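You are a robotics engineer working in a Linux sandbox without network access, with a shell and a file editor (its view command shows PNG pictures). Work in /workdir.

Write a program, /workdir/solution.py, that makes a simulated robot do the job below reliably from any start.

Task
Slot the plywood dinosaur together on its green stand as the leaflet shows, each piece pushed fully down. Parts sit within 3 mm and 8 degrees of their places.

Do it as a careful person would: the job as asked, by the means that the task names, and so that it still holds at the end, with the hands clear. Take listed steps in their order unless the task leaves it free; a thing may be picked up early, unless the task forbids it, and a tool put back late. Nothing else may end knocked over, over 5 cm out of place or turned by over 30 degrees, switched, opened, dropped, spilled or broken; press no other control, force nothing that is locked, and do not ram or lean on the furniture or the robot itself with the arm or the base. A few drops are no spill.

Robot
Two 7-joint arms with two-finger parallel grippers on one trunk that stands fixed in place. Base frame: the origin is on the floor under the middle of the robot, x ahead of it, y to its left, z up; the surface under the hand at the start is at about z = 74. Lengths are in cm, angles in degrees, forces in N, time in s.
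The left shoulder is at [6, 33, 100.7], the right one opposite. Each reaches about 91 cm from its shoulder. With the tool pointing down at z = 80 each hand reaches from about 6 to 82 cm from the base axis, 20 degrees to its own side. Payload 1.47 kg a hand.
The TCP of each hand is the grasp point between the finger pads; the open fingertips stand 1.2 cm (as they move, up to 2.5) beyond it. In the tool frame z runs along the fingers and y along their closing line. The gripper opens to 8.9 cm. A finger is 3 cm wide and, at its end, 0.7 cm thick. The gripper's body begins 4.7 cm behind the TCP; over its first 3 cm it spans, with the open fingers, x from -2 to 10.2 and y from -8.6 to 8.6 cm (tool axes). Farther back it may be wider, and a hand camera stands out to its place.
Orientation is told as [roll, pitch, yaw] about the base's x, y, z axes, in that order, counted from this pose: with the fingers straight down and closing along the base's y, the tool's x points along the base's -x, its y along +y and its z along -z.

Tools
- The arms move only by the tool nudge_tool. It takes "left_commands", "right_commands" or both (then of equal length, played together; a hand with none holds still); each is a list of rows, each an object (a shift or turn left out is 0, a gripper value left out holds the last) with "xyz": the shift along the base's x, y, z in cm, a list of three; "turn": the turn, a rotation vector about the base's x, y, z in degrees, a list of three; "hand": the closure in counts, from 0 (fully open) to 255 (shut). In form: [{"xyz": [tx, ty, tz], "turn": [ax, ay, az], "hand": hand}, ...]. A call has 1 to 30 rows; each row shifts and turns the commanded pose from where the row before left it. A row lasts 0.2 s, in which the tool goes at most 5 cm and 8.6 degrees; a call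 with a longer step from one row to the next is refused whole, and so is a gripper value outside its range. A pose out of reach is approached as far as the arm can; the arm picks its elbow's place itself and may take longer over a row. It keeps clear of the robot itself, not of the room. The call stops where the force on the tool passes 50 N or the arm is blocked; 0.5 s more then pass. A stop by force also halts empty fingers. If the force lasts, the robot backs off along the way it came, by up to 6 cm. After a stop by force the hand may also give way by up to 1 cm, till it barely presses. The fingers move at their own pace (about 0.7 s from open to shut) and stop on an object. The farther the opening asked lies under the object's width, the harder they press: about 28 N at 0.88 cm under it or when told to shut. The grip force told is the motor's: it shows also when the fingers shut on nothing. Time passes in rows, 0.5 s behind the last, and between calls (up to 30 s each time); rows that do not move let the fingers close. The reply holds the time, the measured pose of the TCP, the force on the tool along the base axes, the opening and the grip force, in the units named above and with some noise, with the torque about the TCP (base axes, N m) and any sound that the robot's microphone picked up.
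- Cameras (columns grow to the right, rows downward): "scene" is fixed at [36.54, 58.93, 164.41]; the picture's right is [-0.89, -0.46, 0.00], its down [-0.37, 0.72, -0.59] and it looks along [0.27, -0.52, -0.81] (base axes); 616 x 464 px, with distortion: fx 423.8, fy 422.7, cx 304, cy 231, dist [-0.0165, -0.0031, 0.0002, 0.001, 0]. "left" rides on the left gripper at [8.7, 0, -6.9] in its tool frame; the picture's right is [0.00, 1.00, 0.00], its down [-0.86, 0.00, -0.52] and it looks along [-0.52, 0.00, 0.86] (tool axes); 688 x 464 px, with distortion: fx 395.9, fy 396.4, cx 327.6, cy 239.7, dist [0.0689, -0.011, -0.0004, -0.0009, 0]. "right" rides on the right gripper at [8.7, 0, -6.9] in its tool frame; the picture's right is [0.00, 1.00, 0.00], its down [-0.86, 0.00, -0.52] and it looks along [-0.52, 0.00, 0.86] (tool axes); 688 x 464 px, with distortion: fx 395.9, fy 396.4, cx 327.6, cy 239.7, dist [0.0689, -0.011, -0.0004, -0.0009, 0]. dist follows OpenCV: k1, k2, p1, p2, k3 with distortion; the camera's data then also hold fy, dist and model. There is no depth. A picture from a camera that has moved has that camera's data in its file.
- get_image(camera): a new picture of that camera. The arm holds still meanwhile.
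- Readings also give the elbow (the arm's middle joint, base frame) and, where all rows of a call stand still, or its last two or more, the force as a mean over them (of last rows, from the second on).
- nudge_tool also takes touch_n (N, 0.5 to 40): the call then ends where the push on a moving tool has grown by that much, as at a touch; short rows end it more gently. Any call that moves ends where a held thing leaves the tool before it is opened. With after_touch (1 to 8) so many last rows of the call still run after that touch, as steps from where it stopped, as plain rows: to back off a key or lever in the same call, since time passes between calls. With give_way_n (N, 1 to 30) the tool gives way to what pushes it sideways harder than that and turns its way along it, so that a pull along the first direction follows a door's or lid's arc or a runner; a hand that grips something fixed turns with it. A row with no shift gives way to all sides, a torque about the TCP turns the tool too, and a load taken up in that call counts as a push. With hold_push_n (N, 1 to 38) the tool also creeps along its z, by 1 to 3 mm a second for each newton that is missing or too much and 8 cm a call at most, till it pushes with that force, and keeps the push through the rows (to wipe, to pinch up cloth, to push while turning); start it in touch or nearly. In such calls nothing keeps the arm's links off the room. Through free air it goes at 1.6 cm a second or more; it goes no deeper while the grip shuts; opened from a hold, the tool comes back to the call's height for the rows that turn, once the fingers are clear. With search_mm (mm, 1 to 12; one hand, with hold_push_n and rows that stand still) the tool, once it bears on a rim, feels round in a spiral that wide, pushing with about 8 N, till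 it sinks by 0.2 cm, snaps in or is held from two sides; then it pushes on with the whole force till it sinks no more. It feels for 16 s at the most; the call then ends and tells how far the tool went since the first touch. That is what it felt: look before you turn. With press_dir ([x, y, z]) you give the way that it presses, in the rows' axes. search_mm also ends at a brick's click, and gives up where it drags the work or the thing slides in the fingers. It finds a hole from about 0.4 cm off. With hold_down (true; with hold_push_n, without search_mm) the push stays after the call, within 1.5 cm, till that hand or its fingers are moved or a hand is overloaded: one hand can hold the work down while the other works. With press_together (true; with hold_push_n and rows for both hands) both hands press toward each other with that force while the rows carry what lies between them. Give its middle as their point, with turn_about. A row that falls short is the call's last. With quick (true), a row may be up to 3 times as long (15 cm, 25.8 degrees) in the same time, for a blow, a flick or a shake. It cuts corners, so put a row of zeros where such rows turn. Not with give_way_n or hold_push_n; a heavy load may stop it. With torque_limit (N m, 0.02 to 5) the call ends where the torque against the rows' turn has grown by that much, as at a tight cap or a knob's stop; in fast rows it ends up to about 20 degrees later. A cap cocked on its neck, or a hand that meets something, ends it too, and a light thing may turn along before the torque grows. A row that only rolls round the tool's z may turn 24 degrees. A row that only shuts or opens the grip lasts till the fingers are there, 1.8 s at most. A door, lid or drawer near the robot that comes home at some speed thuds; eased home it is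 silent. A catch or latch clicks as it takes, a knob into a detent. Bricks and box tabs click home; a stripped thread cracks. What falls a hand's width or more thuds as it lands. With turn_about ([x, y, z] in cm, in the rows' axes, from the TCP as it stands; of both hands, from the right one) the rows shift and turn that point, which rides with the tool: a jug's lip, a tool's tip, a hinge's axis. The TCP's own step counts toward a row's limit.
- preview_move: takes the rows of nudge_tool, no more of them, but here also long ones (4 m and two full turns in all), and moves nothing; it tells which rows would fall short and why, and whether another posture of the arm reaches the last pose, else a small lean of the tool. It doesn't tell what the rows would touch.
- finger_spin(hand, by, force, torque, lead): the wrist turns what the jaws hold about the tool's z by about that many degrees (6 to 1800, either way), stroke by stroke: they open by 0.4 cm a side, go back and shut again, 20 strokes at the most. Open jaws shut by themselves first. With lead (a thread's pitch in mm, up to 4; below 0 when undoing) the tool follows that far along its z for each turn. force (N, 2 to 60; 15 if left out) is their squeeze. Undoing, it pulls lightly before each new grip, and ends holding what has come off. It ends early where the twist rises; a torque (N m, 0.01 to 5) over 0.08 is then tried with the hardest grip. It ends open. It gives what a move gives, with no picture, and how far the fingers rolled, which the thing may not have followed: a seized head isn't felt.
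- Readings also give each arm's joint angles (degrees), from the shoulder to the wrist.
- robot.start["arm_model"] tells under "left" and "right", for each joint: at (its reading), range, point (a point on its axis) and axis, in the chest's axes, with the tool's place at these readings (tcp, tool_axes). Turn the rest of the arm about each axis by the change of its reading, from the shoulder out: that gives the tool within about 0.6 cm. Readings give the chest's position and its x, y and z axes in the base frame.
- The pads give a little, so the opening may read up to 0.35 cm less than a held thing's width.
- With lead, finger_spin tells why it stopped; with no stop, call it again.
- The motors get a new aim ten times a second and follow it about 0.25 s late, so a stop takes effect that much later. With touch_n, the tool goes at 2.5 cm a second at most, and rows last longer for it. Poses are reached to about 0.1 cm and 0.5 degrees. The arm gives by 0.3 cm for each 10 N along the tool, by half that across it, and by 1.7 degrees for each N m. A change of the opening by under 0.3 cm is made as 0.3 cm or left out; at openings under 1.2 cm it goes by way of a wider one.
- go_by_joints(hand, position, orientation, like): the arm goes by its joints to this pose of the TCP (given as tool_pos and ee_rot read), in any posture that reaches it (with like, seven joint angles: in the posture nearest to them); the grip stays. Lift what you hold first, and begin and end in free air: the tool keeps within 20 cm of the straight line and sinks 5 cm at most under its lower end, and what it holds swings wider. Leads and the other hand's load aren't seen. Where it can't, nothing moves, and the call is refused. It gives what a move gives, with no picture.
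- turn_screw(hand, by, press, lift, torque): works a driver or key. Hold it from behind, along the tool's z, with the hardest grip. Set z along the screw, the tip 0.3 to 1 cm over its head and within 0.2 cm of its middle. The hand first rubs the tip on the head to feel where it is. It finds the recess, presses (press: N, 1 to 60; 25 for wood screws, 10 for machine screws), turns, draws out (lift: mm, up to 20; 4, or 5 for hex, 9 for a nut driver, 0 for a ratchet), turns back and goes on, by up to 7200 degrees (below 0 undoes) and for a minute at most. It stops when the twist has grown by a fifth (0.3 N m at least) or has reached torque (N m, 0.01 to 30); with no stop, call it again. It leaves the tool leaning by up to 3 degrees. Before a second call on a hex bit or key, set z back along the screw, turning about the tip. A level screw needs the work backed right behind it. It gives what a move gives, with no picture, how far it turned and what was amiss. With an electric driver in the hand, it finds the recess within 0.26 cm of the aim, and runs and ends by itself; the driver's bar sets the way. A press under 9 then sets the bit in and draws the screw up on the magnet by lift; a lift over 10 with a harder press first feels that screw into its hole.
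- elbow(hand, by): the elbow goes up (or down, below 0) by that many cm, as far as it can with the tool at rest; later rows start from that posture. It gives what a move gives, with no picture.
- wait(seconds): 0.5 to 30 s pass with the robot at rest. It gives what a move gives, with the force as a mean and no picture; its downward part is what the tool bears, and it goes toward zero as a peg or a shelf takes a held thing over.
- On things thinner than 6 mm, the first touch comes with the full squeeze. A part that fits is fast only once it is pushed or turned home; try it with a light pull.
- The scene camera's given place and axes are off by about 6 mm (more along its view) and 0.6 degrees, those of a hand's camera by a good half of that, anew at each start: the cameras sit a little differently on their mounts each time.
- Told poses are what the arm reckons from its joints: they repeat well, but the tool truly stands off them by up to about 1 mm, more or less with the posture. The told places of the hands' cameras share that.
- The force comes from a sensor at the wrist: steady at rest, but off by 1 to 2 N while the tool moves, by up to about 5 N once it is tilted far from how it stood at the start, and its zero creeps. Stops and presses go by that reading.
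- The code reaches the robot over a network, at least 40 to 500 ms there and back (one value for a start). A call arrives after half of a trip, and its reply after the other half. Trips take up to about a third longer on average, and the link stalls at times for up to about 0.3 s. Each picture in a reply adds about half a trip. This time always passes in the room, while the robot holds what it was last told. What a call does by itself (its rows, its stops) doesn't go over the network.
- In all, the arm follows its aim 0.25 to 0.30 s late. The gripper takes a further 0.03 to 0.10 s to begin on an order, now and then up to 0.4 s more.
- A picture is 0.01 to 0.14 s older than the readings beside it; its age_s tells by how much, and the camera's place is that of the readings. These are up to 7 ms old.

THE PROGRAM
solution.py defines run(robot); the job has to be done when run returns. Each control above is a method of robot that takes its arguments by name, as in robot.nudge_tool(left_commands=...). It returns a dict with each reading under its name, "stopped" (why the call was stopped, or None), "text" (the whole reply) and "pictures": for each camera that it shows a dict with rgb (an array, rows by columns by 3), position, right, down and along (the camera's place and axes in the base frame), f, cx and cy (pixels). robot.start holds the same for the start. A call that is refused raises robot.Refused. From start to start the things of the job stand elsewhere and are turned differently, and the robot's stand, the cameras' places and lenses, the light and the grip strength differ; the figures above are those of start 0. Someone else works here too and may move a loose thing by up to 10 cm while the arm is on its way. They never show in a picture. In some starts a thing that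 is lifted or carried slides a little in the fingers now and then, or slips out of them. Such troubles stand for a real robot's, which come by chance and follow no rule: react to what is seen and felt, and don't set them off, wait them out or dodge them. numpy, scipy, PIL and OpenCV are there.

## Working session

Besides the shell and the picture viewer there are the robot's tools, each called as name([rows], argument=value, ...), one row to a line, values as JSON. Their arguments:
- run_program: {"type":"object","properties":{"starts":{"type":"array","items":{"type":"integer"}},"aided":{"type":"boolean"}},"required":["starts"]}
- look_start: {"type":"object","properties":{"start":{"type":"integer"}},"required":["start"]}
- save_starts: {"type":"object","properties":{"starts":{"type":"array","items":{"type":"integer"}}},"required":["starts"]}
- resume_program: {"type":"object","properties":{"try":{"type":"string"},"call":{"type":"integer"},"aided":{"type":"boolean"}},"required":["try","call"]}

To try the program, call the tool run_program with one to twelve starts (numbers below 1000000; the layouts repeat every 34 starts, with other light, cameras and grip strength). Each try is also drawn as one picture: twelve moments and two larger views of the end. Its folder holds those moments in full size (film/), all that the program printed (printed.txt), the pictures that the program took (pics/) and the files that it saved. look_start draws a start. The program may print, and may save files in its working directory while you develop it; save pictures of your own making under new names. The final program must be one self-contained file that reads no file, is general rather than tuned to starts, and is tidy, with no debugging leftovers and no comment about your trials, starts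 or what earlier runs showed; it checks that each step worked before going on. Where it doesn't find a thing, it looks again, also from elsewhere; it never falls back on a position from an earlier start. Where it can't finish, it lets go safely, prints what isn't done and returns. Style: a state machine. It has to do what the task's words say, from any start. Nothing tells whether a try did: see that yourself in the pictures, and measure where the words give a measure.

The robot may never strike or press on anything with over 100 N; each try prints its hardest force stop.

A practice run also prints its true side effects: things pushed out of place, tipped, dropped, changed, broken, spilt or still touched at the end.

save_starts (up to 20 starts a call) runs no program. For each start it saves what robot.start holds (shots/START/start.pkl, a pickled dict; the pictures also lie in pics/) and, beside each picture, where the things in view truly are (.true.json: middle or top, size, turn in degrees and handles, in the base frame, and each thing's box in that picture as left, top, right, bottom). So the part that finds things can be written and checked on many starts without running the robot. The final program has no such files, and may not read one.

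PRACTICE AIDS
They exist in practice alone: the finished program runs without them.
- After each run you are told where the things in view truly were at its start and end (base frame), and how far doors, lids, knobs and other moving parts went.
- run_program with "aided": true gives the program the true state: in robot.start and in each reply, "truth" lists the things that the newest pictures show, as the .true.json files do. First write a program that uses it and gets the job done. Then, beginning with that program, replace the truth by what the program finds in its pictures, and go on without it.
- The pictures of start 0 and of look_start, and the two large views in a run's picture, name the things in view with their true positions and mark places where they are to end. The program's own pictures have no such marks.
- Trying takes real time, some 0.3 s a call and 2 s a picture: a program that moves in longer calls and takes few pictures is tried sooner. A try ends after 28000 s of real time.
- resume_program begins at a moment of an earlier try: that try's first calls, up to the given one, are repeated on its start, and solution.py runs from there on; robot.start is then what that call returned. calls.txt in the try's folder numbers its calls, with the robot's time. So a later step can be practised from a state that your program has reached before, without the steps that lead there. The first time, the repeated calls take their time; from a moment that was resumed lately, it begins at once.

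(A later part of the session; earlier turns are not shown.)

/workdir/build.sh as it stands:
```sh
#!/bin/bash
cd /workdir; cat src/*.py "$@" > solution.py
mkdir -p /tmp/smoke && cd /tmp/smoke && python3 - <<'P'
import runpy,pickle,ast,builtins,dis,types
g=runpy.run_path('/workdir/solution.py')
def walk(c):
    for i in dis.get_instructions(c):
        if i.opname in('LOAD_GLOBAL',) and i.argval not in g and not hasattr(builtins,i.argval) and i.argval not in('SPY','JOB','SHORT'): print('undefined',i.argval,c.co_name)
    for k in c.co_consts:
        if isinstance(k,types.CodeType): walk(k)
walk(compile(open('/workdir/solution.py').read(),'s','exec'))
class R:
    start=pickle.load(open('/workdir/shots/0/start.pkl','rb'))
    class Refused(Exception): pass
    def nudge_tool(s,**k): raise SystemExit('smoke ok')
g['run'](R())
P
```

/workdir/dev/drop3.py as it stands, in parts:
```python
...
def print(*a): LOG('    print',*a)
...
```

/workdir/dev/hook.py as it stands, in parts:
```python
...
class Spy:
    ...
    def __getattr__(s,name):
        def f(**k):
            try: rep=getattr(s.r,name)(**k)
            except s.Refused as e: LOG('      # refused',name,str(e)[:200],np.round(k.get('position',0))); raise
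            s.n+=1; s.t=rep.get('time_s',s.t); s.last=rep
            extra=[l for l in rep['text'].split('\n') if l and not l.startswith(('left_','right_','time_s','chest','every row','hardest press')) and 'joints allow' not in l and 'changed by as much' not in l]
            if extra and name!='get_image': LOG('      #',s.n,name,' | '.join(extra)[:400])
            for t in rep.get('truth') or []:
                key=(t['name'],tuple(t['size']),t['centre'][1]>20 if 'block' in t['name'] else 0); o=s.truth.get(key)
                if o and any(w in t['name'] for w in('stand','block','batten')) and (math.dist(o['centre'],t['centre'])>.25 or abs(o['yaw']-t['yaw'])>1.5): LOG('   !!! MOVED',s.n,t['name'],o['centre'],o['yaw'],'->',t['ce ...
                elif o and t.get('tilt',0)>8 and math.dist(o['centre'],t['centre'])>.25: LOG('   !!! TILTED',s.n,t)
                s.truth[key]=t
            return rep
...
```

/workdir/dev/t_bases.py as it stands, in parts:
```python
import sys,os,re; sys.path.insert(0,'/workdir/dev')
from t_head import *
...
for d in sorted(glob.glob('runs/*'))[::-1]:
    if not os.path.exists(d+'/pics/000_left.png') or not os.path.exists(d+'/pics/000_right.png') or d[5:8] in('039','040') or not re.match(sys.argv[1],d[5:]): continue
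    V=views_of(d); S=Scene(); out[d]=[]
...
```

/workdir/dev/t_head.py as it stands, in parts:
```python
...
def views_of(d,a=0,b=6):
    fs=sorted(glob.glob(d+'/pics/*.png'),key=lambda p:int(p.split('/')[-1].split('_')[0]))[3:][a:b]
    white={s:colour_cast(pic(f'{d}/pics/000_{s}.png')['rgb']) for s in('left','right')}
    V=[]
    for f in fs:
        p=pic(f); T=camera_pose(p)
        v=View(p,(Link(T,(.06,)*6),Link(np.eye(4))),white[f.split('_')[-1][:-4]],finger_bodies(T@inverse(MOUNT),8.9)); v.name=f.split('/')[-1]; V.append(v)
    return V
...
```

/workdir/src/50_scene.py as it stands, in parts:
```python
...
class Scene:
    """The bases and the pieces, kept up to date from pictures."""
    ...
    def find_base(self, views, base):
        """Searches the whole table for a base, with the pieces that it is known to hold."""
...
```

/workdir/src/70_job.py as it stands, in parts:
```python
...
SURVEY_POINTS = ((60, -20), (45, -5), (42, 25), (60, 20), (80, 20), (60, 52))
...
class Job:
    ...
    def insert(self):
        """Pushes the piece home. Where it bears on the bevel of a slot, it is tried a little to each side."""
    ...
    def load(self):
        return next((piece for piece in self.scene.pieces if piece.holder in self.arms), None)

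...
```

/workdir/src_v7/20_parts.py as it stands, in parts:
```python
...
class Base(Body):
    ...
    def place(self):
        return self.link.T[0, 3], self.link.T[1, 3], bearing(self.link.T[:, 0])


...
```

```bash
cd /workdir && ./build.sh; for d in runs/044_*; do echo == $d; grep -E "TROUBLE|MOVED|TILTED|missing" $d/log.txt | head; grep "NOTE depth" $d/log.txt | grep -o '\[.*\]' | tr '\n' ' '; echo; grep "seen \[" $d/log.txt | tail -1; done; awk 'length>128{print FILENAME": "FNR}' solution.py; python3 - <<'E'
import ast,re,collections
s=open('/workdir/solution.py').read(); t=ast.parse(s)
names=[n.name for n in ast.walk(t) if isinstance(n,(ast.FunctionDef,ast.ClassDef))]+[x.id for n in t.body if isinstance(n,ast.Assign) for x in ast.walk(n) if isinstance(x,ast.Name) and isinstance(x.ctx,ast.Store)]
print('unused',[n for n in names if len(re.findall(r'\b'+n+r'\b',s))<2])
for f in ast.walk(t):
    if isinstance(f,ast.FunctionDef):
        st={x.id for x in ast.walk(f) if isinstance(x,ast.Name) and isinstance(x.ctx,ast.Store)}|{a.arg for a in f.args.args}; ld={x.id for x in ast.walk(f) if isinstance(x,ast.Name) and isinstance(x.ctx,ast.Load)}
        if st-ld-{'_','self'}: print(f.name,st-ld)
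print(re.findall(r'open\(|imwrite|pickle|truth',s))
E
diff keep/solution_v7.py solution.py | grep '^>' | sed -n 1,175p
```

```text
== runs/044_start426
[0.21 0.37] [3.15 6.17] [0.1  0.28] [2.34 5.38] [0.22 1.  ] [0.09 0.32] [0.22 0.94] [0.8  5.24] [0.46 0.22] [3.78 4.41] [0.7  5.79] [1.99 4.68] [2.37 4.38] 
    seen [0.73 0.65 0.9  0.85 0.8  0.93 0.83 0.95 0.89 0.59 0.64 0.92 0.69]
== runs/044_start456
[0.2  0.46] [0.16 0.52] [0.15 0.48] [0.54 4.75] [2.34 5.56] [0.46 0.85] [0.29 0.4 ] [1.77 3.41] [2.26 3.19] 
    seen [0.73 0.63 0.83 0.8  0.68 0.96 0.88 0.91 0.91 0.74 0.65 0.88 0.69]
== runs/044_start466
[0.1  0.36] [2.28 6.56] [1.15 4.91] [0.26 1.55] [0.13 0.74] [0.42 2.93] [0.2  0.25] [0.35 1.23] [0.12 0.93] [2.45 4.41] 
    seen [0.73 0.66 0.91 0.81 0.78 0.96 0.95 0.86 0.87 0.86 0.76 0.94 0.81]
unused []
__init__ {'scores'}
[]
>     def offset(self, T):
>         """How far a point of the body is, at the most, from where it would be in the pose T."""
>         return np.linalg.norm(apply(self.T - T, self.shape.points), axis=1).max()
> 
>         hue, tolerance, least, most = palette[colour]
>         h, s, v = cv2.split(cv2.cvtColor(self.sample(self.rgb, pixels), cv2.COLOR_RGB2HSV))
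>         return (np.clip(2 - np.abs(wrap(h - hue)) / tolerance, 0, 1)
>                 * np.clip(1 + np.minimum(s - least, most - s) / 0.12, 0, 1) * np.clip(v / 10 - 1, 0, 1))
> MAP_X, MAP_Y, MAP_YAWS = np.arange(15, 120, MAP_CELL), np.arange(-70, 105, MAP_CELL), np.arange(0, 180, 3)
> 
> class Footprints:
>     """For each place on the table, how well a base that stood there would be filled by its colours and not overrun."""
> 
>     def __init__(self, views, base):
>         length, width, height = base.size
>         self.colours = ["stand"] if base.name == "stand" else set(COLOURS) - {"white", "stand", "green"}
>         table = TableMap(views, TABLE_Z + height)
>         has, lacks = table.mean(self._strength), table.mean(lambda *where: 1 - self._strength(*where))
>         cells = round((math.hypot(length, width) / 2 + 3) / MAP_CELL)
>         steps = np.arange(-cells, cells + 1) * MAP_CELL
>         self.scores = np.full((len(MAP_YAWS), *has.shape), -1, np.float32)
>         for scores, yaw in zip(self.scores, MAP_YAWS):
>             outside = (np.abs(apply(turn("z", -yaw), grid(steps, steps, 0))[..., :2]) - (length / 2, width / 2)).max(-1)
>             for image, area in ((has, outside < -0.1), (lacks, (outside > 0.4) & (outside < 2.5))):
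>                 scores += cv2.filter2D(image, -1, np.float32(area / area.sum()), borderType=cv2.BORDER_CONSTANT)
> 
>     def _strength(self, view, pixels):
>         """Pale colours count less, as shadows take on the tint of the room."""
>         rgb = view.sample(view.rgb, pixels) + 1
>         saturation = 1 - rgb.min(-1) / rgb.max(-1)
>         return np.max([view.match(colour, pixels) for colour in self.colours], 0) * np.clip((saturation - 0.28) / 0.27, 0, 1)
> 
>     def at(self, place):
>         return self.scores[np.abs(wrap(2 * (MAP_YAWS - place[2]))).argmin()][map_cells(np.array(place))]
> 
>     def best(self, count):
>         """Places that score well, spread over the table."""
>         best = self.scores.max(0)
>             yield MAP_X[column], MAP_Y[row], MAP_YAWS[self.scores[:, row, column].argmax()]
>         return piece.offset(before)
> 
>     def try_place(self, views, base, place, reaches):
>         """Fits a base, beginning at that place. Tells how well it and its pieces agree with the views, and where."""
>         base.put(*place, doubt=1)
>         fit(self.shots(views, self.group(base)), [base.link], reaches)
>         return self.agreement(views, *self.group(base)), base.place
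> 
>     def try_around(self, views, base, place):
>         """The best fit from several places around that one, as a shadow or a groove can pass for the base's edge."""
>         options = []
>         for offset in ((0, 0, 0), (0, 1.3, 0), (1.3, 0, 0), (3.5, 0, 0), (0, 0, 5)):
>             step = apply(turn("z", place[2]), offset)
>             for start in {tuple(place + step), tuple(place - step)}:
>                 score, fitted = self.try_place(views, base, start, (8, 4, 2))
>                 options.append((score - 0.02 * any(offset), fitted))
>         return best_of(options)
>         def nearest(x, y):
>             return [min(views, key=lambda view: np.abs(view.project((x, y, TABLE_Z)) / view.size - 0.5).max())]
> 
>         def merit(option):
>             return option[0] + footprints.at(option[1])
> 
>         footprints = Footprints(views, base)
>         for x, y, yaw in footprints.best(16):
>             if all(math.dist((x, y), twin.place[:2]) > twin.size[1] - 2 for twin in twins):
>                 tried.append(max(self.try_place(nearest(x, y), base, (x, y, yaw + end), (10, 6, 3, 2)) for end in (0, 180)))
>         tried += [self.try_around(nearest(*place[:2]), base, place) for _, place in sorted(tried, key=merit)[-4:]]
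>         place = max((option for option in tried if option[0] > AGREES), key=merit, default=(0, None))[1]
>         base.put(*place or before, doubt=0.5)
>         base.found = base.found or bool(place)
>         everywhere = grid(MAP_X[::2], MAP_Y[::2], TABLE_Z).reshape(-1, 1, 3)
>         for yaw, places in itertools.product(range(40, 141, 2), np.array_split(everywhere, 12)):
>         score, place = max(self.try_place([view], leaflet, place, (4, 2)) for _, place in sorted(options)[-12:])
>         leaflet.put(*place, doubt=0.5)
>         leaflet.found = score > AGREES
>     BATCH = 2000
> 
>         if len(poses) > self.BATCH:
>             return np.append(self.scores(poses[:self.BATCH]), self.scores(poses[self.BATCH:]))
>         levels = [grid(MAP_X[::2], MAP_Y[::2], TABLE_Z + z).reshape(-1, 3) for z in np.arange(0.4, 22, 1.2)]
>         places = np.vstack(levels)
>         support = np.hstack([sum(traces.votes(poses, np.zeros((1, 3))) for traces in self.traces)
>                              for poses in map(poses_at, levels)])
> # A piece that stops between ENGAGED and BEVELS short of home bears on the bevel of a slot.
> ENGAGED, BEVELS, SIDESTEP = 0.7, 2.15, 0.14
>             if not base.found or scene.agreement(self.views, base) < 0.6:
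>                 scene.find_base(self.views, base)
>             if not base.found:
>             base.put(*scene.try_around(views[base], base, base.place)[1], doubt=0.5)
>         """Pushes the piece home. Where it bears on the bevel of a slot, it is tried a little to each side."""
>             if ENGAGED * any(side) < short < BEVELS:
>         return self.release if -1 < short <= 0 else self.check_depth
> 
>     def check_depth(self):
>         """The hand has stopped off its aim, but the piece may have slid in the fingers. One that is seen deep in its
>         slot is let go, as a pull could lift the backbone with it. Any other is drawn back for a new try."""
>         _, piece, arm, _, holder, seat = self.plan
>         way_back = self.stroke() + HOVER + (self.aim() - arm.T)[2, 3]
>         views = self.look_with_both(arm)
>         self.scene.refit(views, holder)
>         self.scene.find_in_hand(views, piece)
>         if piece.offset(holder.link.T @ seat) < HOME + ENGAGED and self.scene.agreement(views, piece) > AGREES:
>         arm.rise(way_back, step=1)smoke ok
```

```bash
cd /workdir && export OMP_NUM_THREADS=1 OPENBLAS_NUM_THREADS=1; cat > dev/t_refind.py <<'E'
import sys,os,re; sys.path.insert(0,'/workdir/dev')
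from t_head import *
n=0
for d in sorted(glob.glob('runs/0[34]*'))[::-1]:
    if not os.path.exists(d+'/pics/000_right.png') or d[5:8] in('039','040'): continue
    fs=sorted(glob.glob(d+'/pics/*.png'),key=lambda p:int(p.split('/')[-1].split('_')[0]))[3:]
    aim=[(lambda p:np.add(p['position'],50*np.array(p['along'])))(json.load(open(f[:-4]+'.json'))) for f in fs]
    idx=[i for i in range(len(fs)-6) if all(math.dist(aim[i+k],(*SURVEY_POINTS[k],74))<2 for k in range(6))]
    if idx[-1]<50: continue
    P=[]
    for i in (0,idx[-1]):
        V=views_of(d,i,i+6); S=Scene()
        for b in S.bases: S.find_base(V,b)
        P.append([b.place[:2] for b in S.bases[:2]+sorted(S.bases[2:],key=lambda b:b.place[1])])
    print(d[5:],idx[-1],len(fs),np.linalg.norm(np.subtract(*P),axis=1).round(1),flush=True)
E
timeout 570 python3 dev/t_refind.py
```

```text
042_start474 77 149 [0.1 0.1 0.1 0.1]
041_start474 203 282 [0.2 0.1 0.1 0.1]
041_start471 120 160 [0.1 0.1 0.  0. ]
037_start459 88 147 [0.1 0.1 0.4 0.1]
037_start458 238 265 [0.9 0.9 0.8 0.9]
036_start456 118 202 [0.2 0.2 0.1 0.2]
035_start443 266 319 [0.1 0.1 0.2 0.1]
035_start436 290 342 [0.1 0.1 0.1 0.1]
035_start434 347 399 [0.1 0.1 0.1 0. ]
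034_start442 230 250 [0.1 0.1 0.1 0.1]
034_start437 213 234 [0.2 0.2 0.2 0.2]
033_start444 67 130 [0.1 0.1 0.2 0.1]
033_start439 97 149 [0.1 0.3 0.1 0.1]
```

```bash
cd /workdir && ./build.sh && cp solution.py keep/solution_v8.py && rm -rf src_v8 && cp -r src src_v8 && md5sum solution.py && grep -c "dev hook" solution.py; ls runs | sed 's/.*start//' | sort -n | uniq | tail -5 | tr '\n' ' '
```

```text
477 478 479 492 498 smoke ok
```

run_program(starts=[499,500,501,502,503,504,505,506,507,508,509,510])

```text
start 499: the program ran to its end; ended at 695 s after 457 calls; force stops 0; side effects: none; picture: runs/045_start499/film.png
truly, at the start (base frame, cm): dinosaur stand middle [57.5, 20.9, 75.3], turned -91.0 degrees; dinosaur backbone middle [40.1, 25.4, 78.8], turned -89.0 degrees; front legs piece middle [54.8, 52.3, 82.1], turned -96.0 degrees; hind legs piece middle [62.6, -9.6, 82.2], turned -76.0 degrees; dinosaur rib middle [54.1, 45.3, 79.6], turned -96.0 degrees; dinosaur rib middle [55.2, 55.8, 80.3], turned -96.0 degrees; dinosaur rib middle [64.3, -16.4, 80.7], turned -76.0 degrees; dinosaur rib middle [60.9, -2.8, 80.5], turned -76.0 degrees; dinosaur rib middle [54.4, 48.8, 80.0], turned -96.0 degrees; dinosaur rib middle [65.2, -19.8, 79.1], turned -76.0 degrees; dinosaur rib middle [55.9, 62.7, 78.6], turned -96.0 degrees; dinosaur rib middle [61.7, -6.2, 78.1], turned -76.0 degrees; neck frill middle [63.5, -13.0, 79.0], turned -76.0 degrees; grooved batten middle [40.1, 25.3, 75.1], turned -89.0 degrees; slotted parts block middle [63.0, -11.3, 75.1], turned -76.0 degrees
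truly, at the end (base frame, cm): dinosaur stand middle [57.5, 20.9, 75.3], turned -91.0 degrees; dinosaur backbone middle [57.5, 21.1, 87.2], turned -91.0 degrees; front legs piece middle [57.6, 27.5, 82.1], turned -91.0 degrees; hind legs piece middle [57.4, 13.5, 82.2], turned -91.0 degrees; dinosaur rib middle [57.6, 30.3, 86.9], turned -91.0 degrees; dinosaur rib middle [57.5, 24.7, 87.7], turned -91.0 degrees; dinosaur rib middle [57.5, 21.9, 87.8], turned -91.0 degrees; dinosaur rib middle [57.5, 19.1, 87.8], turned -91.0 degrees; dinosaur rib middle [57.4, 16.3, 88.1], turned -91.0 degrees; dinosaur rib middle [57.4, 10.7, 87.1], turned -91.0 degrees; dinosaur rib middle [57.3, 7.9, 86.1], turned -91.0 degrees; dinosaur rib middle [57.3, 5.1, 85.2], turned -91.0 degrees; neck frill middle [57.7, 33.1, 88.6], turned -91.0 degrees; horns piece middle [57.7, 35.9, 88.0], turned -91.0 degrees; slotted parts block middle [55.0, 54.1, 75.1], turned -96.0 degrees
All pieces are mounted.

start 500: the program ran to its end; ended at 762 s after 455 calls; force stops 0; side effects: none; picture: runs/045_start500/film.png
truly, at the start (base frame, cm): dinosaur stand middle [67.6, 9.4, 75.3], turned 120.0 degrees; dinosaur backbone middle [45.9, 8.5, 78.8], turned -89.0 degrees; front legs piece middle [58.7, 42.4, 82.1], turned -94.0 degrees; hind legs piece middle [61.7, -21.1, 82.2], turned -98.0 degrees; dinosaur rib middle [58.2, 35.4, 79.6], turned -94.0 degrees; dinosaur rib middle [59.0, 45.8, 80.3], turned -94.0 degrees; dinosaur rib middle [60.7, -28.0, 80.7], turned -98.0 degrees; dinosaur rib middle [62.7, -14.2, 80.5], turned -98.0 degrees; dinosaur rib middle [58.4, 38.9, 80.0], turned -94.0 degrees; dinosaur rib middle [60.2, -31.5, 79.1], turned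 -98.0 degrees; dinosaur rib middle [59.5, 52.8, 78.6], turned -94.0 degrees; dinosaur rib middle [62.2, -17.6, 78.1], turned -98.0 degrees; neck frill middle [61.2, -24.5, 79.0], turned -98.0 degrees; horns piece middle [59.1, 49.3, 78.8], turned -94.0 degrees; grooved batten middle [45.9, 8.4, 75.1], turned -89.0 degrees; slotted parts block middle [61.4, -22.8, 75.1], turned -98.0 degrees
truly, at the end (base frame, cm): dinosaur stand middle [67.6, 9.4, 75.3], turned 120.0 degrees; dinosaur backbone middle [67.7, 9.3, 87.2], turned 121.0 degrees; front legs piece middle [71.0, 3.7, 82.1], turned -60.0 degrees; hind legs piece middle [63.9, 15.8, 82.2], turned -60.0 degrees; dinosaur rib middle [72.4, 1.3, 86.9], turned -59.0 degrees; dinosaur rib middle [69.6, 6.1, 87.7], turned -59.0 degrees; dinosaur rib middle [68.1, 8.5, 87.8], turned -59.0 degrees; dinosaur rib middle [66.7, 10.9, 87.8], turned -60.0 degrees; dinosaur rib middle [65.3, 13.3, 88.1], turned -60.0 degrees; dinosaur rib middle [62.5, 18.2, 87.1], turned -59.0 degrees; dinosaur rib middle [61.0, 20.6, 86.1], turned -59.0 degrees; dinosaur rib middle [59.6, 23.0, 85.2], turned -59.0 degrees; neck frill middle [73.8, -1.1, 88.6], turned -60.0 degrees; horns piece middle [75.2, -3.5, 88.0], turned 121.0 degrees; slotted parts block middle [58.8, 44.1, 75.1], turned -94.0 degrees
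All pieces are mounted.

start 501: the program ran to its end; ended at 710 s after 442 calls; force stops 0; side effects: none; picture: runs/045_start501/film.png
truly, at the start (base frame, cm): dinosaur stand middle [57.9, 26.4, 75.3], turned -95.0 degrees; dinosaur backbone middle [34.9, 29.9, 78.8], turned -92.0 degrees; front legs piece middle [62.6, 56.2, 82.1], turned -104.0 degrees; hind legs piece middle [60.5, -3.2, 82.2], turned -57.0 degrees; dinosaur rib middle [60.9, 49.4, 79.6], turned -104.0 degrees; dinosaur rib middle [63.4, 59.6, 80.3], turned -104.0 degrees; dinosaur rib middle [64.4, -9.0, 80.7], turned -57.0 degrees; dinosaur rib middle [56.7, 2.7, 80.5], turned -57.0 degrees; dinosaur rib middle [61.7, 52.8, 80.0], turned -104.0 degrees; dinosaur rib middle [66.3, -12.0, 79.1], turned -57.0 degrees; dinosaur rib middle [65.1, 66.4, 78.6], turned -104.0 degrees; dinosaur rib middle [58.6, -0.3, 78.1], turned -57.0 degrees; neck frill middle [62.4, -6.1, 79.0], turned -57.0 degrees; horns piece middle [64.2, 63.0, 78.8], turned -104.0 degrees; grooved batten middle [34.9, 29.8, 75.1], turned -92.0 degrees; slotted parts block middle [61.5, -4.6, 75.1], turned -57.0 degrees
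truly, at the end (base frame, cm): dinosaur stand middle [57.9, 26.4, 75.3], turned -95.0 degrees; dinosaur backbone middle [57.9, 26.6, 87.2], turned -95.0 degrees; front legs piece middle [58.5, 33.0, 82.1], turned -95.0 degrees; hind legs piece middle [57.3, 19.0, 82.2], turned -95.0 degrees; dinosaur rib middle [58.8, 35.8, 86.9], turned -95.0 degrees; dinosaur rib middle [58.3, 30.2, 87.7], turned -95.0 degrees; dinosaur rib middle [58.0, 27.4, 87.8], turned -95.0 degrees; dinosaur rib middle [57.8, 24.6, 87.8], turned -95.0 degrees; dinosaur rib middle [57.5, 21.8, 88.1], turned -95.0 degrees; dinosaur rib middle [57.0, 16.3, 87.1], turned -95.0 degrees; dinosaur rib middle [56.8, 13.5, 86.1], turned -95.0 degrees; dinosaur rib middle [56.6, 10.7, 85.2], turned -95.0 degrees; neck frill middle [59.0, 38.6, 88.6], turned -95.0 degrees; horns piece middle [59.3, 41.4, 88.0], turned -95.0 degrees; slotted parts block middle [63.0, 57.9, 75.1], turned -104.0 degrees
All pieces are mounted.

start 502: the program ran to its end; ended at 702 s after 437 calls; force stops 0; side effects: none; picture: runs/045_start502/film.png
truly, at the start (base frame, cm): dinosaur stand middle [62.0, 20.5, 75.3], turned -99.0 degrees; dinosaur backbone middle [47.0, 19.9, 78.8], turned -90.0 degrees; front legs piece middle [61.5, 53.6, 82.1], turned -110.0 degrees; hind legs piece middle [65.8, -9.8, 82.2], turned -72.0 degrees; dinosaur rib middle [59.1, 47.1, 79.6], turned -110.0 degrees; dinosaur rib middle [62.7, 56.9, 80.3], turned -110.0 degrees; dinosaur rib middle [67.9, -16.4, 80.7], turned -72.0 degrees; dinosaur rib middle [63.6, -3.1, 80.5], turned -72.0 degrees; dinosaur rib middle [60.3, 50.4, 80.0], turned -110.0 degrees; dinosaur rib middle [69.0, -19.8, 79.1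], turned -72.0 degrees; dinosaur rib middle [65.1, 63.5, 78.6], turned -110.0 degrees; dinosaur rib middle [64.7, -6.4, 78.1], turned -72.0 degrees; neck frill middle [66.8, -13.1, 79.0], turned -72.0 degrees; horns piece middle [63.9, 60.2, 78.8], turned -110.0 degrees; grooved batten middle [47.0, 19.7, 75.1], turned -90.0 degrees
truly, at the end (base frame, cm): dinosaur stand middle [62.0, 20.5, 75.3], turned -99.0 degrees; dinosaur backbone middle [62.0, 20.7, 87.2], turned -99.0 degrees; front legs piece middle [63.0, 27.0, 82.1], turned -99.0 degrees; hind legs piece middle [60.9, 13.2, 82.2], turned -99.0 degrees; dinosaur rib middle [63.4, 29.8, 86.9], turned -99.0 degrees; dinosaur rib middle [62.6, 24.3, 87.7], turned -99.0 degrees; dinosaur rib middle [62.1, 21.5, 87.8], turned 80.0 degrees; dinosaur rib middle [61.7, 18.7, 87.8], turned -99.0 degrees; dinosaur rib middle [61.3, 16.0, 88.1], turned -99.0 degrees; dinosaur rib middle [60.4, 10.4, 87.1], turned -99.0 degrees; dinosaur rib middle [60.0, 7.7, 86.1], turned -99.0 degrees; dinosaur rib middle [59.6, 4.9, 85.2], turned -99.0 degrees; neck frill middle [63.9, 32.6, 88.6], turned -99.0 degrees; horns piece middle [64.3, 35.4, 88.0], turned -99.0 degrees; slotted parts block middle [62.1, 55.3, 75.1], turned -110.0 degrees
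All pieces are mounted.

start 503: the program ran to its end; ended at 899 s after 581 calls; force stops 0; side effects: none; picture: runs/045_start503/film.png
truly, at the start (base frame, cm): dinosaur stand middle [71.6, 23.9, 75.3], turned -100.0 degrees; dinosaur backbone middle [52.2, 33.6, 78.8], turned -91.0 degrees; front legs piece middle [69.1, 54.9, 82.1], turned -102.0 degrees; hind legs piece middle [68.8, -7.0, 82.2], turned -58.0 degrees; dinosaur rib middle [67.7, 48.0, 79.6], turned -102.0 degrees; dinosaur rib middle [69.8, 58.3, 80.3], turned -102.0 degrees; dinosaur rib middle [72.5, -12.9, 80.7], turned -58.0 degrees; dinosaur rib middle [65.1, -1.0, 80.5], turned -58.0 degrees; dinosaur rib middle [68.4, 51.4, 80.0], turned -102.0 degrees; dinosaur rib middle [74.4, -15.9, 79.1], turned -58.0 degrees; dinosaur rib middle [71.2, 65.2, 78.6], turned -102.0 degrees; dinosaur rib middle [67.0, -4.0, 78.1], turned -58.0 degrees; neck frill middle [70.7, -10.0, 79.0], turned -58.0 degrees; grooved batten middle [52.2, 33.4, 75.1], turned -91.0 degrees; slotted parts block middle [69.7, -8.5, 75.1], turned -58.0 degrees
truly, at the end (base frame, cm): dinosaur stand middle [71.7, 23.9, 75.3], turned -100.0 degrees; dinosaur backbone middle [71.7, 24.0, 87.2], turned -100.0 degrees; front legs piece middle [72.8, 30.4, 82.1], turned -100.0 degrees; hind legs piece middle [70.4, 16.6, 82.2], turned -100.0 degrees; dinosaur rib middle [73.3, 33.1, 86.9], turned -100.0 degrees; dinosaur rib middle [72.3, 27.6, 87.7], turned -100.0 degrees; dinosaur rib middle [71.8, 24.8, 87.8], turned 80.0 degrees; dinosaur rib middle [71.4, 22.1, 87.8], turned -100.0 degrees; dinosaur rib middle [70.9, 19.3, 88.1], turned -100.0 degrees; dinosaur rib middle [69.9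, 13.8, 87.1], turned -99.0 degrees; dinosaur rib middle [69.5, 11.0, 86.1], turned -100.0 degrees; dinosaur rib middle [69.0, 8.3, 85.2], turned -100.0 degrees; neck frill middle [73.7, 35.9, 88.6], turned -100.0 degrees; horns piece middle [74.2, 38.6, 88.0], turned -100.0 degrees; slotted parts block middle [69.4, 56.7, 75.1], turned -102.0 degrees; grooved batten middle [52.2, 33.4, 75.1], turned -91.0 degrees
Setback: the piece slipped out of the left hand.
All pieces are mounted.

start 504: the program ran to its end; ended at 665 s after 411 calls; force stops 0; side effects: none; picture: runs/045_start504/film.png
truly, at the start (base frame, cm): dinosaur stand middle [55.8, 26.0, 75.3], turned -81.0 degrees; dinosaur backbone middle [37.3, 36.2, 78.8], turned -89.0 degrees; front legs piece middle [53.2, 56.3, 82.1], turned -119.0 degrees; hind legs piece middle [54.2, -4.0, 82.2], turned -84.0 degrees; dinosaur rib middle [49.8, 50.2, 79.6], turned -119.0 degrees; dinosaur rib middle [54.9, 59.4, 80.3], turned -119.0 degrees; dinosaur rib middle [54.9, -11.0, 80.7], turned -84.0 degrees; dinosaur rib middle [53.4, 2.9, 80.5], turned -84.0 degrees; dinosaur rib middle [51.5, 53.3, 80.0], turned -119.0 degrees; dinosaur rib middle [55.3, -14.5, 79.1], turned -84.0 degrees; dinosaur rib middle [58.2, 65.5, 78.6], turned -119.0 degrees; dinosaur rib middle [53.8, -0.5, 78.1], turned -84.0 degrees; neck frill middle [54.5, -7.5, 79.0], turned -84.0 degrees; horns piece middle [56.5, 62.5, 78.8], turned -119.0 degrees; grooved batten middle [37.3, 36.1, 75.1], turned -89.0 degrees; slotted parts block middle [54.4, -5.8, 75.1], turned -84.0 degrees
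truly, at the end (base frame, cm): dinosaur stand middle [55.8, 26.0, 75.3], turned -81.0 degrees; dinosaur backbone middle [55.8, 26.1, 87.2], turned -82.0 degrees; front legs piece middle [54.9, 32.5, 82.1], turned -81.0 degrees; hind legs piece middle [56.9, 18.6, 82.2], turned -81.0 degrees; dinosaur rib middle [54.4, 35.3, 86.9], turned -82.0 degrees; dinosaur rib middle [55.3, 29.7, 87.7], turned -82.0 degrees; dinosaur rib middle [55.7, 26.9, 87.8], turned -82.0 degrees; dinosaur rib middle [56.1, 24.2, 87.8], turned -81.0 degrees; dinosaur rib middle [56.5, 21.4, 88.1], turned -82.0 degrees; dinosaur rib middle [57.3, 15.9, 87.1], turned -82.0 degrees; dinosaur rib middle [57.7, 13.1, 86.1], turned -82.0 degrees; dinosaur rib middle [58.1, 10.3, 85.2], turned -82.0 degrees; neck frill middle [54.1, 38.0, 88.6], turned -81.0 degrees; horns piece middle [53.7, 40.8, 88.0], turned -82.0 degrees; slotted parts block middle [54.0, 57.8, 75.1], turned -119.0 degrees; grooved batten middle [37.2, 36.1, 75.1], turned -89.0 degrees
All pieces are mounted.

start 505: the program ran to its end; ended at 734 s after 431 calls; force stops 0; side effects: none; picture: runs/045_start505/film.png
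truly, at the start (base frame, cm): dinosaur stand middle [65.8, 30.1, 75.3], turned -98.0 degrees; dinosaur backbone middle [44.8, 26.8, 78.8], turned -93.0 degrees; front legs piece middle [64.8, 63.6, 82.1], turned -99.0 degrees; hind legs piece middle [65.6, 0.8, 82.2], turned -78.0 degrees; dinosaur rib middle [63.6, 56.7, 79.6], turned -99.0 degrees; dinosaur rib middle [65.4, 67.0, 80.3], turned -99.0 degrees; dinosaur rib middle [67.0, -6.0, 80.7], turned -78.0 degrees; dinosaur rib middle [64.2, 7.7, 80.5], turned -78.0 degrees; dinosaur rib middle [64.2, 60.1, 80.0], turned -99.0 degrees; dinosaur rib middle [67.7, -9.5, 79.1], turned -78.0 degrees; dinosaur rib middle [66.5, 73.9, 78.6], turned -99.0 degrees; dinosaur rib middle [64.9, 4.3, 78.1], turned -78.0 degrees; neck frill middle [66.3, -2.6, 79.0], turned -78.0 degrees; grooved batten middle [44.8, 26.6, 75.1], turned -93.0 degrees; slotted parts block middle [66.0, -0.9, 75.1], turned -78.0 degrees
truly, at the end (base frame, cm): dinosaur stand middle [65.8, 30.1, 75.3], turned -98.0 degrees; dinosaur backbone middle [65.9, 30.3, 87.2], turned -98.0 degrees; front legs piece middle [66.7, 36.7, 82.1], turned -98.0 degrees; hind legs piece middle [64.9, 22.8, 82.2], turned -98.0 degrees; dinosaur rib middle [67.1, 39.5, 86.9], turned -97.0 degrees; dinosaur rib middle [66.4, 33.9, 87.7], turned -97.0 degrees; dinosaur rib middle [66.0, 31.1, 87.8], turned -98.0 degrees; dinosaur rib middle [65.6, 28.4, 87.8], turned -98.0 degrees; dinosaur rib middle [65.3, 25.6, 88.1], turned -98.0 degrees; dinosaur rib middle [64.5, 20.1, 87.1], turned -98.0 degrees; dinosaur rib middle [64.1, 17.3, 86.1], turned -98.0 degrees; dinosaur rib middle [63.8, 14.5, 85.2], turned -98.0 degrees; neck frill middle [67.5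, 42.3, 88.6], turned -98.0 degrees; horns piece middle [67.8, 45.0, 88.0], turned -98.0 degrees; slotted parts block middle [65.1, 65.3, 75.1], turned -99.0 degrees
All pieces are mounted.

start 506: the program ran to its end; ended at 667 s after 420 calls; force stops 0; side effects: none; picture: runs/045_start506/film.png
truly, at the start (base frame, cm): dinosaur stand middle [64.3, 20.5, 75.3], turned -85.0 degrees; dinosaur backbone middle [42.9, 17.9, 78.8], turned -90.0 degrees; front legs piece middle [56.2, 53.2, 82.1], turned -71.0 degrees; hind legs piece middle [56.6, -11.3, 82.2], turned -97.0 degrees; dinosaur rib middle [58.5, 46.5, 79.6], turned -71.0 degrees; dinosaur rib middle [55.0, 56.5, 80.3], turned -71.0 degrees; dinosaur rib middle [55.8, -18.3, 80.7], turned -97.0 degrees; dinosaur rib middle [57.4, -4.4, 80.5], turned -97.0 degrees; dinosaur rib middle [57.3, 49.8, 80.0], turned -71.0 degrees; dinosaur rib middle [55.4, -21.8, 79.1], turned -97.0 degrees; dinosaur rib middle [52.7, 63.1, 78.6], turned -71.0 degrees; dinosaur rib middle [57.0, -7.9, 78.1], turned -97.0 degrees; neck frill middle [56.2, -14.8, 79.0], turned -97.0 degrees; horns piece middle [53.8, 59.7, 78.8], turned -71.0 degrees; grooved batten middle [42.9, 17.7, 75.1], turned -90.0 degrees; slotted parts block middle [56.4, -13.1, 75.1], turned -97.0 degrees
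truly, at the end (base frame, cm): dinosaur stand middle [64.3, 20.5, 75.3], turned -85.0 degrees; dinosaur backbone middle [64.3, 20.7, 87.2], turned -85.0 degrees; front legs piece middle [63.7, 27.1, 82.1], turned -85.0 degrees; hind legs piece middle [65.0, 13.2, 82.2], turned -85.0 degrees; dinosaur rib middle [63.4, 29.9, 86.9], turned -85.0 degrees; dinosaur rib middle [63.9, 24.3, 87.7], turned -85.0 degrees; dinosaur rib middle [64.2, 21.5, 87.8], turned -85.0 degrees; dinosaur rib middle [64.4, 18.7, 87.8], turned -85.0 degrees; dinosaur rib middle [64.7, 16.0, 88.1], turned -85.0 degrees; dinosaur rib middle [65.2, 10.4, 87.1], turned -85.0 degrees; dinosaur rib middle [65.5, 7.6, 86.1], turned -85.0 degrees; dinosaur rib middle [65.7, 4.8, 85.2], turned -85.0 degrees; neck frill middle [63.2, 32.7, 88.6], turned -84.0 degrees; horns piece middle [62.9, 35.5, 88.0], turned -85.0 degrees; slotted parts block middle [55.6, 54.8, 75.1], turned -71.0 degrees
All pieces are mounted.

start 507: the program ran to its end; ended at 728 s after 466 calls; force stops 0; side effects: none; picture: runs/045_start507/film.png
truly, at the start (base frame, cm): dinosaur stand middle [72.4, 31.5, 75.3], turned -87.0 degrees; dinosaur backbone middle [51.1, 22.8, 78.8], turned -88.0 degrees; front legs piece middle [66.0, 61.3, 82.1], turned -85.0 degrees; hind legs piece middle [68.8, -1.3, 82.2], turned -82.0 degrees; dinosaur rib middle [66.6, 54.4, 79.6], turned -85.0 degrees; dinosaur rib middle [65.7, 64.8, 80.3], turned -85.0 degrees; dinosaur rib middle [69.8, -8.2, 80.7], turned -82.0 degrees; dinosaur rib middle [67.9, 5.6, 80.5], turned -82.0 degrees; dinosaur rib middle [66.3, 57.8, 80.0], turned -85.0 degrees; dinosaur rib middle [70.2, -11.7, 79.1], turned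 -82.0 degrees; dinosaur rib middle [65.1, 71.8, 78.6], turned -85.0 degrees; dinosaur rib middle [68.4, 2.2, 78.1], turned -82.0 degrees; neck frill middle [69.3, -4.8, 79.0], turned -82.0 degrees; horns piece middle [65.3, 68.3, 78.8], turned -85.0 degrees; grooved batten middle [51.1, 22.7, 75.1], turned -88.0 degrees
truly, at the end (base frame, cm): dinosaur stand middle [72.4, 31.5, 75.3], turned -87.0 degrees; dinosaur backbone middle [72.4, 31.6, 87.2], turned -88.0 degrees; front legs piece middle [72.1, 38.0, 82.1], turned -87.0 degrees; hind legs piece middle [72.7, 24.1, 82.2], turned -87.0 degrees; dinosaur rib middle [72.0, 40.9, 86.9], turned -88.0 degrees; dinosaur rib middle [72.2, 35.3, 87.7], turned -88.0 degrees; dinosaur rib middle [72.3, 32.5, 87.8], turned -88.0 degrees; dinosaur rib middle [72.4, 29.7, 87.8], turned -88.0 degrees; dinosaur rib middle [72.5, 26.9, 88.1], turned -88.0 degrees; dinosaur rib middle [72.8, 21.3, 87.1], turned 92.0 degrees; dinosaur rib middle [72.9, 18.5, 86.1], turned -88.0 degrees; dinosaur rib middle [73.0, 15.7, 85.2], turned -88.0 degrees; neck frill middle [71.9, 43.7, 88.6], turned -87.0 degrees; horns piece middle [71.8, 46.4, 88.0], turned -88.0 degrees; slotted parts block middle [65.9, 63.1, 75.1], turned -85.0 degrees
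All pieces are mounted.

start 508: the program ran to its end; ended at 800 s after 531 calls; force stops 0; side effects: none; picture: runs/045_start508/film.png
truly, at the start (base frame, cm): dinosaur stand middle [70.7, 19.6, 75.3], turned -104.0 degrees; dinosaur backbone middle [47.7, 17.1, 78.8], turned -100.0 degrees; front legs piece middle [69.7, 50.6, 82.1], turned -111.0 degrees; hind legs piece middle [72.5, -11.8, 82.2], turned -76.0 degrees; dinosaur rib middle [67.2, 44.1, 79.6], turned -111.0 degrees; dinosaur rib middle [70.9, 53.9, 80.3], turned -111.0 degrees; dinosaur rib middle [74.3, -18.6, 80.7], turned -76.0 degrees; dinosaur rib middle [70.8, -5.0, 80.5], turned -76.0 degrees; dinosaur rib middle [68.4, 47.4, 80.0], turned -111.0 degrees; dinosaur rib middle [75.1, -22.0, 79.1], turned -76.0 degrees; dinosaur rib middle [73.4, 60.5, 78.6], turned -111.0 degrees; dinosaur rib middle [71.7, -8.4, 78.1], turned -76.0 degrees; neck frill middle [73.4, -15.2, 79.0], turned -76.0 degrees; horns piece middle [72.1, 57.2, 78.8], turned -111.0 degrees; grooved batten middle [47.7, 17.0, 75.1], turned -100.0 degrees
truly, at the end (base frame, cm): dinosaur stand middle [70.7, 19.6, 75.3], turned -104.0 degrees; dinosaur backbone middle [70.8, 19.8, 87.2], turned -104.0 degrees; front legs piece middle [72.4, 26.0, 82.1], turned -104.0 degrees; hind legs piece middle [68.9, 12.5, 82.2], turned -104.0 degrees; dinosaur rib middle [73.1, 28.8, 86.9], turned -104.0 degrees; dinosaur rib middle [71.7, 23.3, 87.7], turned -104.0 degrees; dinosaur rib middle [71.0, 20.6, 87.8], turned 76.0 degrees; dinosaur rib middle [70.3, 17.9, 87.8], turned -104.0 degrees; dinosaur rib middle [69.6, 15.2, 88.1], turned -105.0 degrees; dinosaur rib middle [68.2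, 9.8, 87.1], turned 76.0 degrees; dinosaur rib middle [67.5, 7.1, 86.1], turned -104.0 degrees; dinosaur rib middle [66.8, 4.3, 85.2], turned -104.0 degrees; neck frill middle [73.8, 31.5, 88.6], turned 76.0 degrees; horns piece middle [74.5, 34.2, 88.0], turned -104.0 degrees; slotted parts block middle [70.3, 52.3, 75.1], turned -111.0 degrees
All pieces are mounted.

start 509: the program ran to its end; ended at 834 s after 484 calls; force stops 0; side effects: none; picture: runs/045_start509/film.png
truly, at the start (base frame, cm): dinosaur stand middle [66.1, 10.1, 75.3], turned -87.0 degrees; dinosaur backbone middle [47.0, 5.9, 78.8], turned -84.0 degrees; front legs piece middle [68.9, 40.3, 82.1], turned -84.0 degrees; hind legs piece middle [68.4, -19.4, 82.2], turned -90.0 degrees; dinosaur rib middle [69.5, 33.4, 79.6], turned -84.0 degrees; dinosaur rib middle [68.5, 43.8, 80.3], turned -84.0 degrees; dinosaur rib middle [68.4, -26.4, 80.7], turned -90.0 degrees; dinosaur rib middle [68.5, -12.4, 80.5], turned -90.0 degrees; dinosaur rib middle [69.2, 36.9, 80.0], turned -84.0 degrees; dinosaur rib middle [68.4, -29.9, 79.1], turned -90.0 degrees; dinosaur rib middle [67.8, 50.8, 78.6], turned -84.0 degrees; dinosaur rib middle [68.4, -15.9, 78.1], turned -90.0 degrees; neck frill middle [68.4, -22.9, 79.0], turned -90.0 degrees; horns piece middle [68.1, 47.3, 78.8], turned -84.0 degrees; grooved batten middle [47.0, 5.7, 75.1], turned -84.0 degrees; slotted parts block middle [68.4, -21.2, 75.1], turned -90.0 degrees
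truly, at the end (base frame, cm): dinosaur stand middle [66.1, 10.1, 75.3], turned -87.0 degrees; dinosaur backbone middle [66.1, 10.3, 87.2], turned -88.0 degrees; front legs piece middle [65.8, 16.7, 82.1], turned -87.0 degrees; hind legs piece middle [66.4, 2.7, 82.2], turned -87.0 degrees; dinosaur rib middle [65.7, 19.5, 86.9], turned -88.0 degrees; dinosaur rib middle [66.0, 13.9, 87.7], turned -87.0 degrees; dinosaur rib middle [66.1, 11.1, 87.8], turned -87.0 degrees; dinosaur rib middle [66.2, 8.3, 87.8], turned -88.0 degrees; dinosaur rib middle [66.3, 5.6, 88.1], turned -88.0 degrees; dinosaur rib middle [66.6, 0.0, 87.1], turned -87.0 degrees; dinosaur rib middle [66.7, -2.8, 86.1], turned -88.0 degrees; dinosaur rib middle [66.8, -5.6, 85.2], turned -88.0 degrees; neck frill middle [65.6, 22.3, 88.6], turned 93.0 degrees; horns piece middle [65.5, 25.1, 88.0], turned -87.0 degrees; slotted parts block middle [68.7, 42.1, 75.1], turned -84.0 degrees
All pieces are mounted.

start 510: the program ran to its end; ended at 707 s after 424 calls; force stops 0; side effects: none; picture: runs/045_start510/film.png
truly, at the start (base frame, cm): dinosaur stand middle [60.6, 9.5, 75.3], turned -74.0 degrees; dinosaur backbone middle [40.7, 18.1, 78.8], turned -85.0 degrees; front legs piece middle [63.0, 38.9, 82.1], turned -103.0 degrees; hind legs piece middle [63.4, -22.6, 82.2], turned -70.0 degrees; dinosaur rib middle [61.4, 32.1, 79.6], turned -103.0 degrees; dinosaur rib middle [63.8, 42.3, 80.3], turned -103.0 degrees; dinosaur rib middle [65.8, -29.2, 80.7], turned -70.0 degrees; dinosaur rib middle [61.0, -16.0, 80.5], turned -70.0 degrees; dinosaur rib middle [62.2, 35.5, 80.0], turned -103.0 degrees; dinosaur rib middle [67.0, -32.5, 79.1],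 turned -70.0 degrees; dinosaur rib middle [62.2, -19.3, 78.1], turned -70.0 degrees; neck frill middle [64.6, -25.9, 79.0], turned -70.0 degrees; horns piece middle [64.5, 45.7, 78.8], turned -103.0 degrees; grooved batten middle [40.7, 18.0, 75.1], turned -85.0 degrees; slotted parts block middle [64.0, -24.3, 75.1], turned -70.0 degrees; slotted parts block middle [63.4, 40.6, 75.1], turned -103.0 degrees
truly, at the end (base frame, cm): dinosaur stand middle [60.6, 9.5, 75.3], turned -74.0 degrees; dinosaur backbone middle [60.5, 9.7, 87.2], turned -74.0 degrees; front legs piece middle [58.8, 15.9, 82.1], turned -74.0 degrees; hind legs piece middle [62.6, 2.4, 82.2], turned -74.0 degrees; dinosaur rib middle [58.0, 18.6, 86.9], turned -74.0 degrees; dinosaur rib middle [59.5, 13.2, 87.7], turned -74.0 degrees; dinosaur rib middle [60.3, 10.5, 87.8], turned -74.0 degrees; dinosaur rib middle [61.1, 7.8, 87.8], turned -74.0 degrees; dinosaur rib middle [61.8, 5.1, 88.1], turned -75.0 degrees; dinosaur rib middle [63.3, -0.3, 87.1], turned -75.0 degrees; dinosaur rib middle [64.0, -3.0, 86.1], turned -74.0 degrees; dinosaur rib middle [64.8, -5.7, 85.2], turned -74.0 degrees; neck frill middle [57.3, 21.3, 88.6], turned -74.0 degrees; horns piece middle [56.5, 24.0, 88.0], turned -74.0 degrees; slotted parts block middle [63.4, 40.6, 75.1], turned -103.0 degrees
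All pieces are mounted.
```

```bash
cd /workdir && cat > /tmp/meas45.py <<'E'
import runpy,numpy as np
g=runpy.run_path('/workdir/solution.py'); P={p.name:p for p in g['make_pieces']()}
order=['backbone','front legs','hind legs']+[c+' rib' for c in 'red orange yellow green teal blue purple pink'.split()]+['frill','horns']
Z=[87.2,82.1,82.2,86.9,87.7,87.8,87.8,88.1,87.1,86.1,85.2,88.6,88.0]
D={499:'-91 57.5 20.9 57.5 21.1 57.6 27.5 57.4 13.5 57.6 30.3 57.5 24.7 57.5 21.9 57.5 19.1 57.4 16.3 57.4 10.7 57.3 7.9 57.3 5.1 57.7 33.1 57.7 35.9',
500:'120 67.6 9.4 67.7 9.3 71 3.7 63.9 15.8 72.4 1.3 69.6 6.1 68.1 8.5 66.7 10.9 65.3 13.3 62.5 18.2 61 20.6 59.6 23 73.8 -1.1 75.2 -3.5',
501:'-95 57.9 26.4 57.9 26.6 58.5 33 57.3 19 58.8 35.8 58.3 30.2 58 27.4 57.8 24.6 57.5 21.8 57 16.3 56.8 13.5 56.6 10.7 59 38.6 59.3 41.4',
502:'-99 62 20.5 62 20.7 63 27 60.9 13.2 63.4 29.8 62.6 24.3 62.1 21.5 61.7 18.7 61.3 16 60.4 10.4 60 7.7 59.6 4.9 63.9 32.6 64.3 35.4',
503:'-100 71.7 23.9 71.7 24 72.8 30.4 70.4 16.6 73.3 33.1 72.3 27.6 71.8 24.8 71.4 22.1 70.9 19.3 69.9 13.8 69.5 11 69 8.3 73.7 35.9 74.2 38.6',
504:'-81 55.8 26 55.8 26.1 54.9 32.5 56.9 18.6 54.4 35.3 55.3 29.7 55.7 26.9 56.1 24.2 56.5 21.4 57.3 15.9 57.7 13.1 58.1 10.3 54.1 38 53.7 40.8',
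505:'-98 65.8 30.1 65.9 30.3 66.7 36.7 64.9 22.8 67.1 39.5 66.4 33.9 66 31.1 65.6 28.4 65.3 25.6 64.5 20.1 64.1 17.3 63.8 14.5 67.5 42.3 67.8 45',
506:'-85 64.3 20.5 64.3 20.7 63.7 27.1 65 13.2 63.4 29.9 63.9 24.3 64.2 21.5 64.4 18.7 64.7 16 65.2 10.4 65.5 7.6 65.7 4.8 63.2 32.7 62.9 35.5',
507:'-87 72.4 31.5 72.4 31.6 72.1 38 72.7 24.1 72 40.9 72.2 35.3 72.3 32.5 72.4 29.7 72.5 26.9 72.8 21.3 72.9 18.5 73 15.7 71.9 43.7 71.8 46.4',
508:'-104 70.7 19.6 70.8 19.8 72.4 26 68.9 12.5 73.1 28.8 71.7 23.3 71 20.6 70.3 17.9 69.6 15.2 68.2 9.8 67.5 7.1 66.8 4.3 73.8 31.5 74.5 34.2',
509:'-87 66.1 10.1 66.1 10.3 65.8 16.7 66.4 2.7 65.7 19.5 66 13.9 66.1 11.1 66.2 8.3 66.3 5.6 66.6 0 66.7 -2.8 66.8 -5.6 65.6 22.3 65.5 25.1',
510:'-74 60.6 9.5 60.5 9.7 58.8 15.9 62.6 2.4 58 18.6 59.5 13.2 60.3 10.5 61.1 7.8 61.8 5.1 63.3 -.3 64 -3 64.8 -5.7 57.3 21.3 56.5 24'}
for k,s in D.items():
    v=np.array(s.split(),float); S=g['shift'](v[1],v[2],74)@g['turn']('z',v[0])
    e=[np.linalg.norm(g['apply'](S@P[n].goal,P[n].shape.middle)-(*xy,z)) for n,xy,z in zip(order,v[3:].reshape(-1,2),Z)]
    print(k,round(10*max(e),1),end=' mm; ')
E
python3 /tmp/meas45.py; echo; md5sum solution.py keep/solution_v8.py; cmp solution.py runs/045_start510/solution.py && echo same; grep -c "dev hook" solution.py; python3 -c "
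import cv2; im=cv2.imread('runs/045_start503/film.png'); print(im.shape); f=1300/im.shape[1]; cv2.imwrite('view/f503.png',cv2.resize(im,None,fx=f,fy=f,interpolation=cv2.INTER_AREA))"
```

```text
499 1.2 mm; 500 1.8 mm; 501 1.3 mm; 502 1.3 mm; 503 2.2 mm; 504 2.5 mm; 505 2.1 mm; 506 1.3 mm; 507 2.3 mm; 508 1.8 mm; 509 1.9 mm; 510 1.8 mm; 
dc132c8d942792b279f1cf0ce96af048  solution.py
same
0
(1000, 1280, 3)md5sum: keep/solution_v8.py: No such file or directory
```

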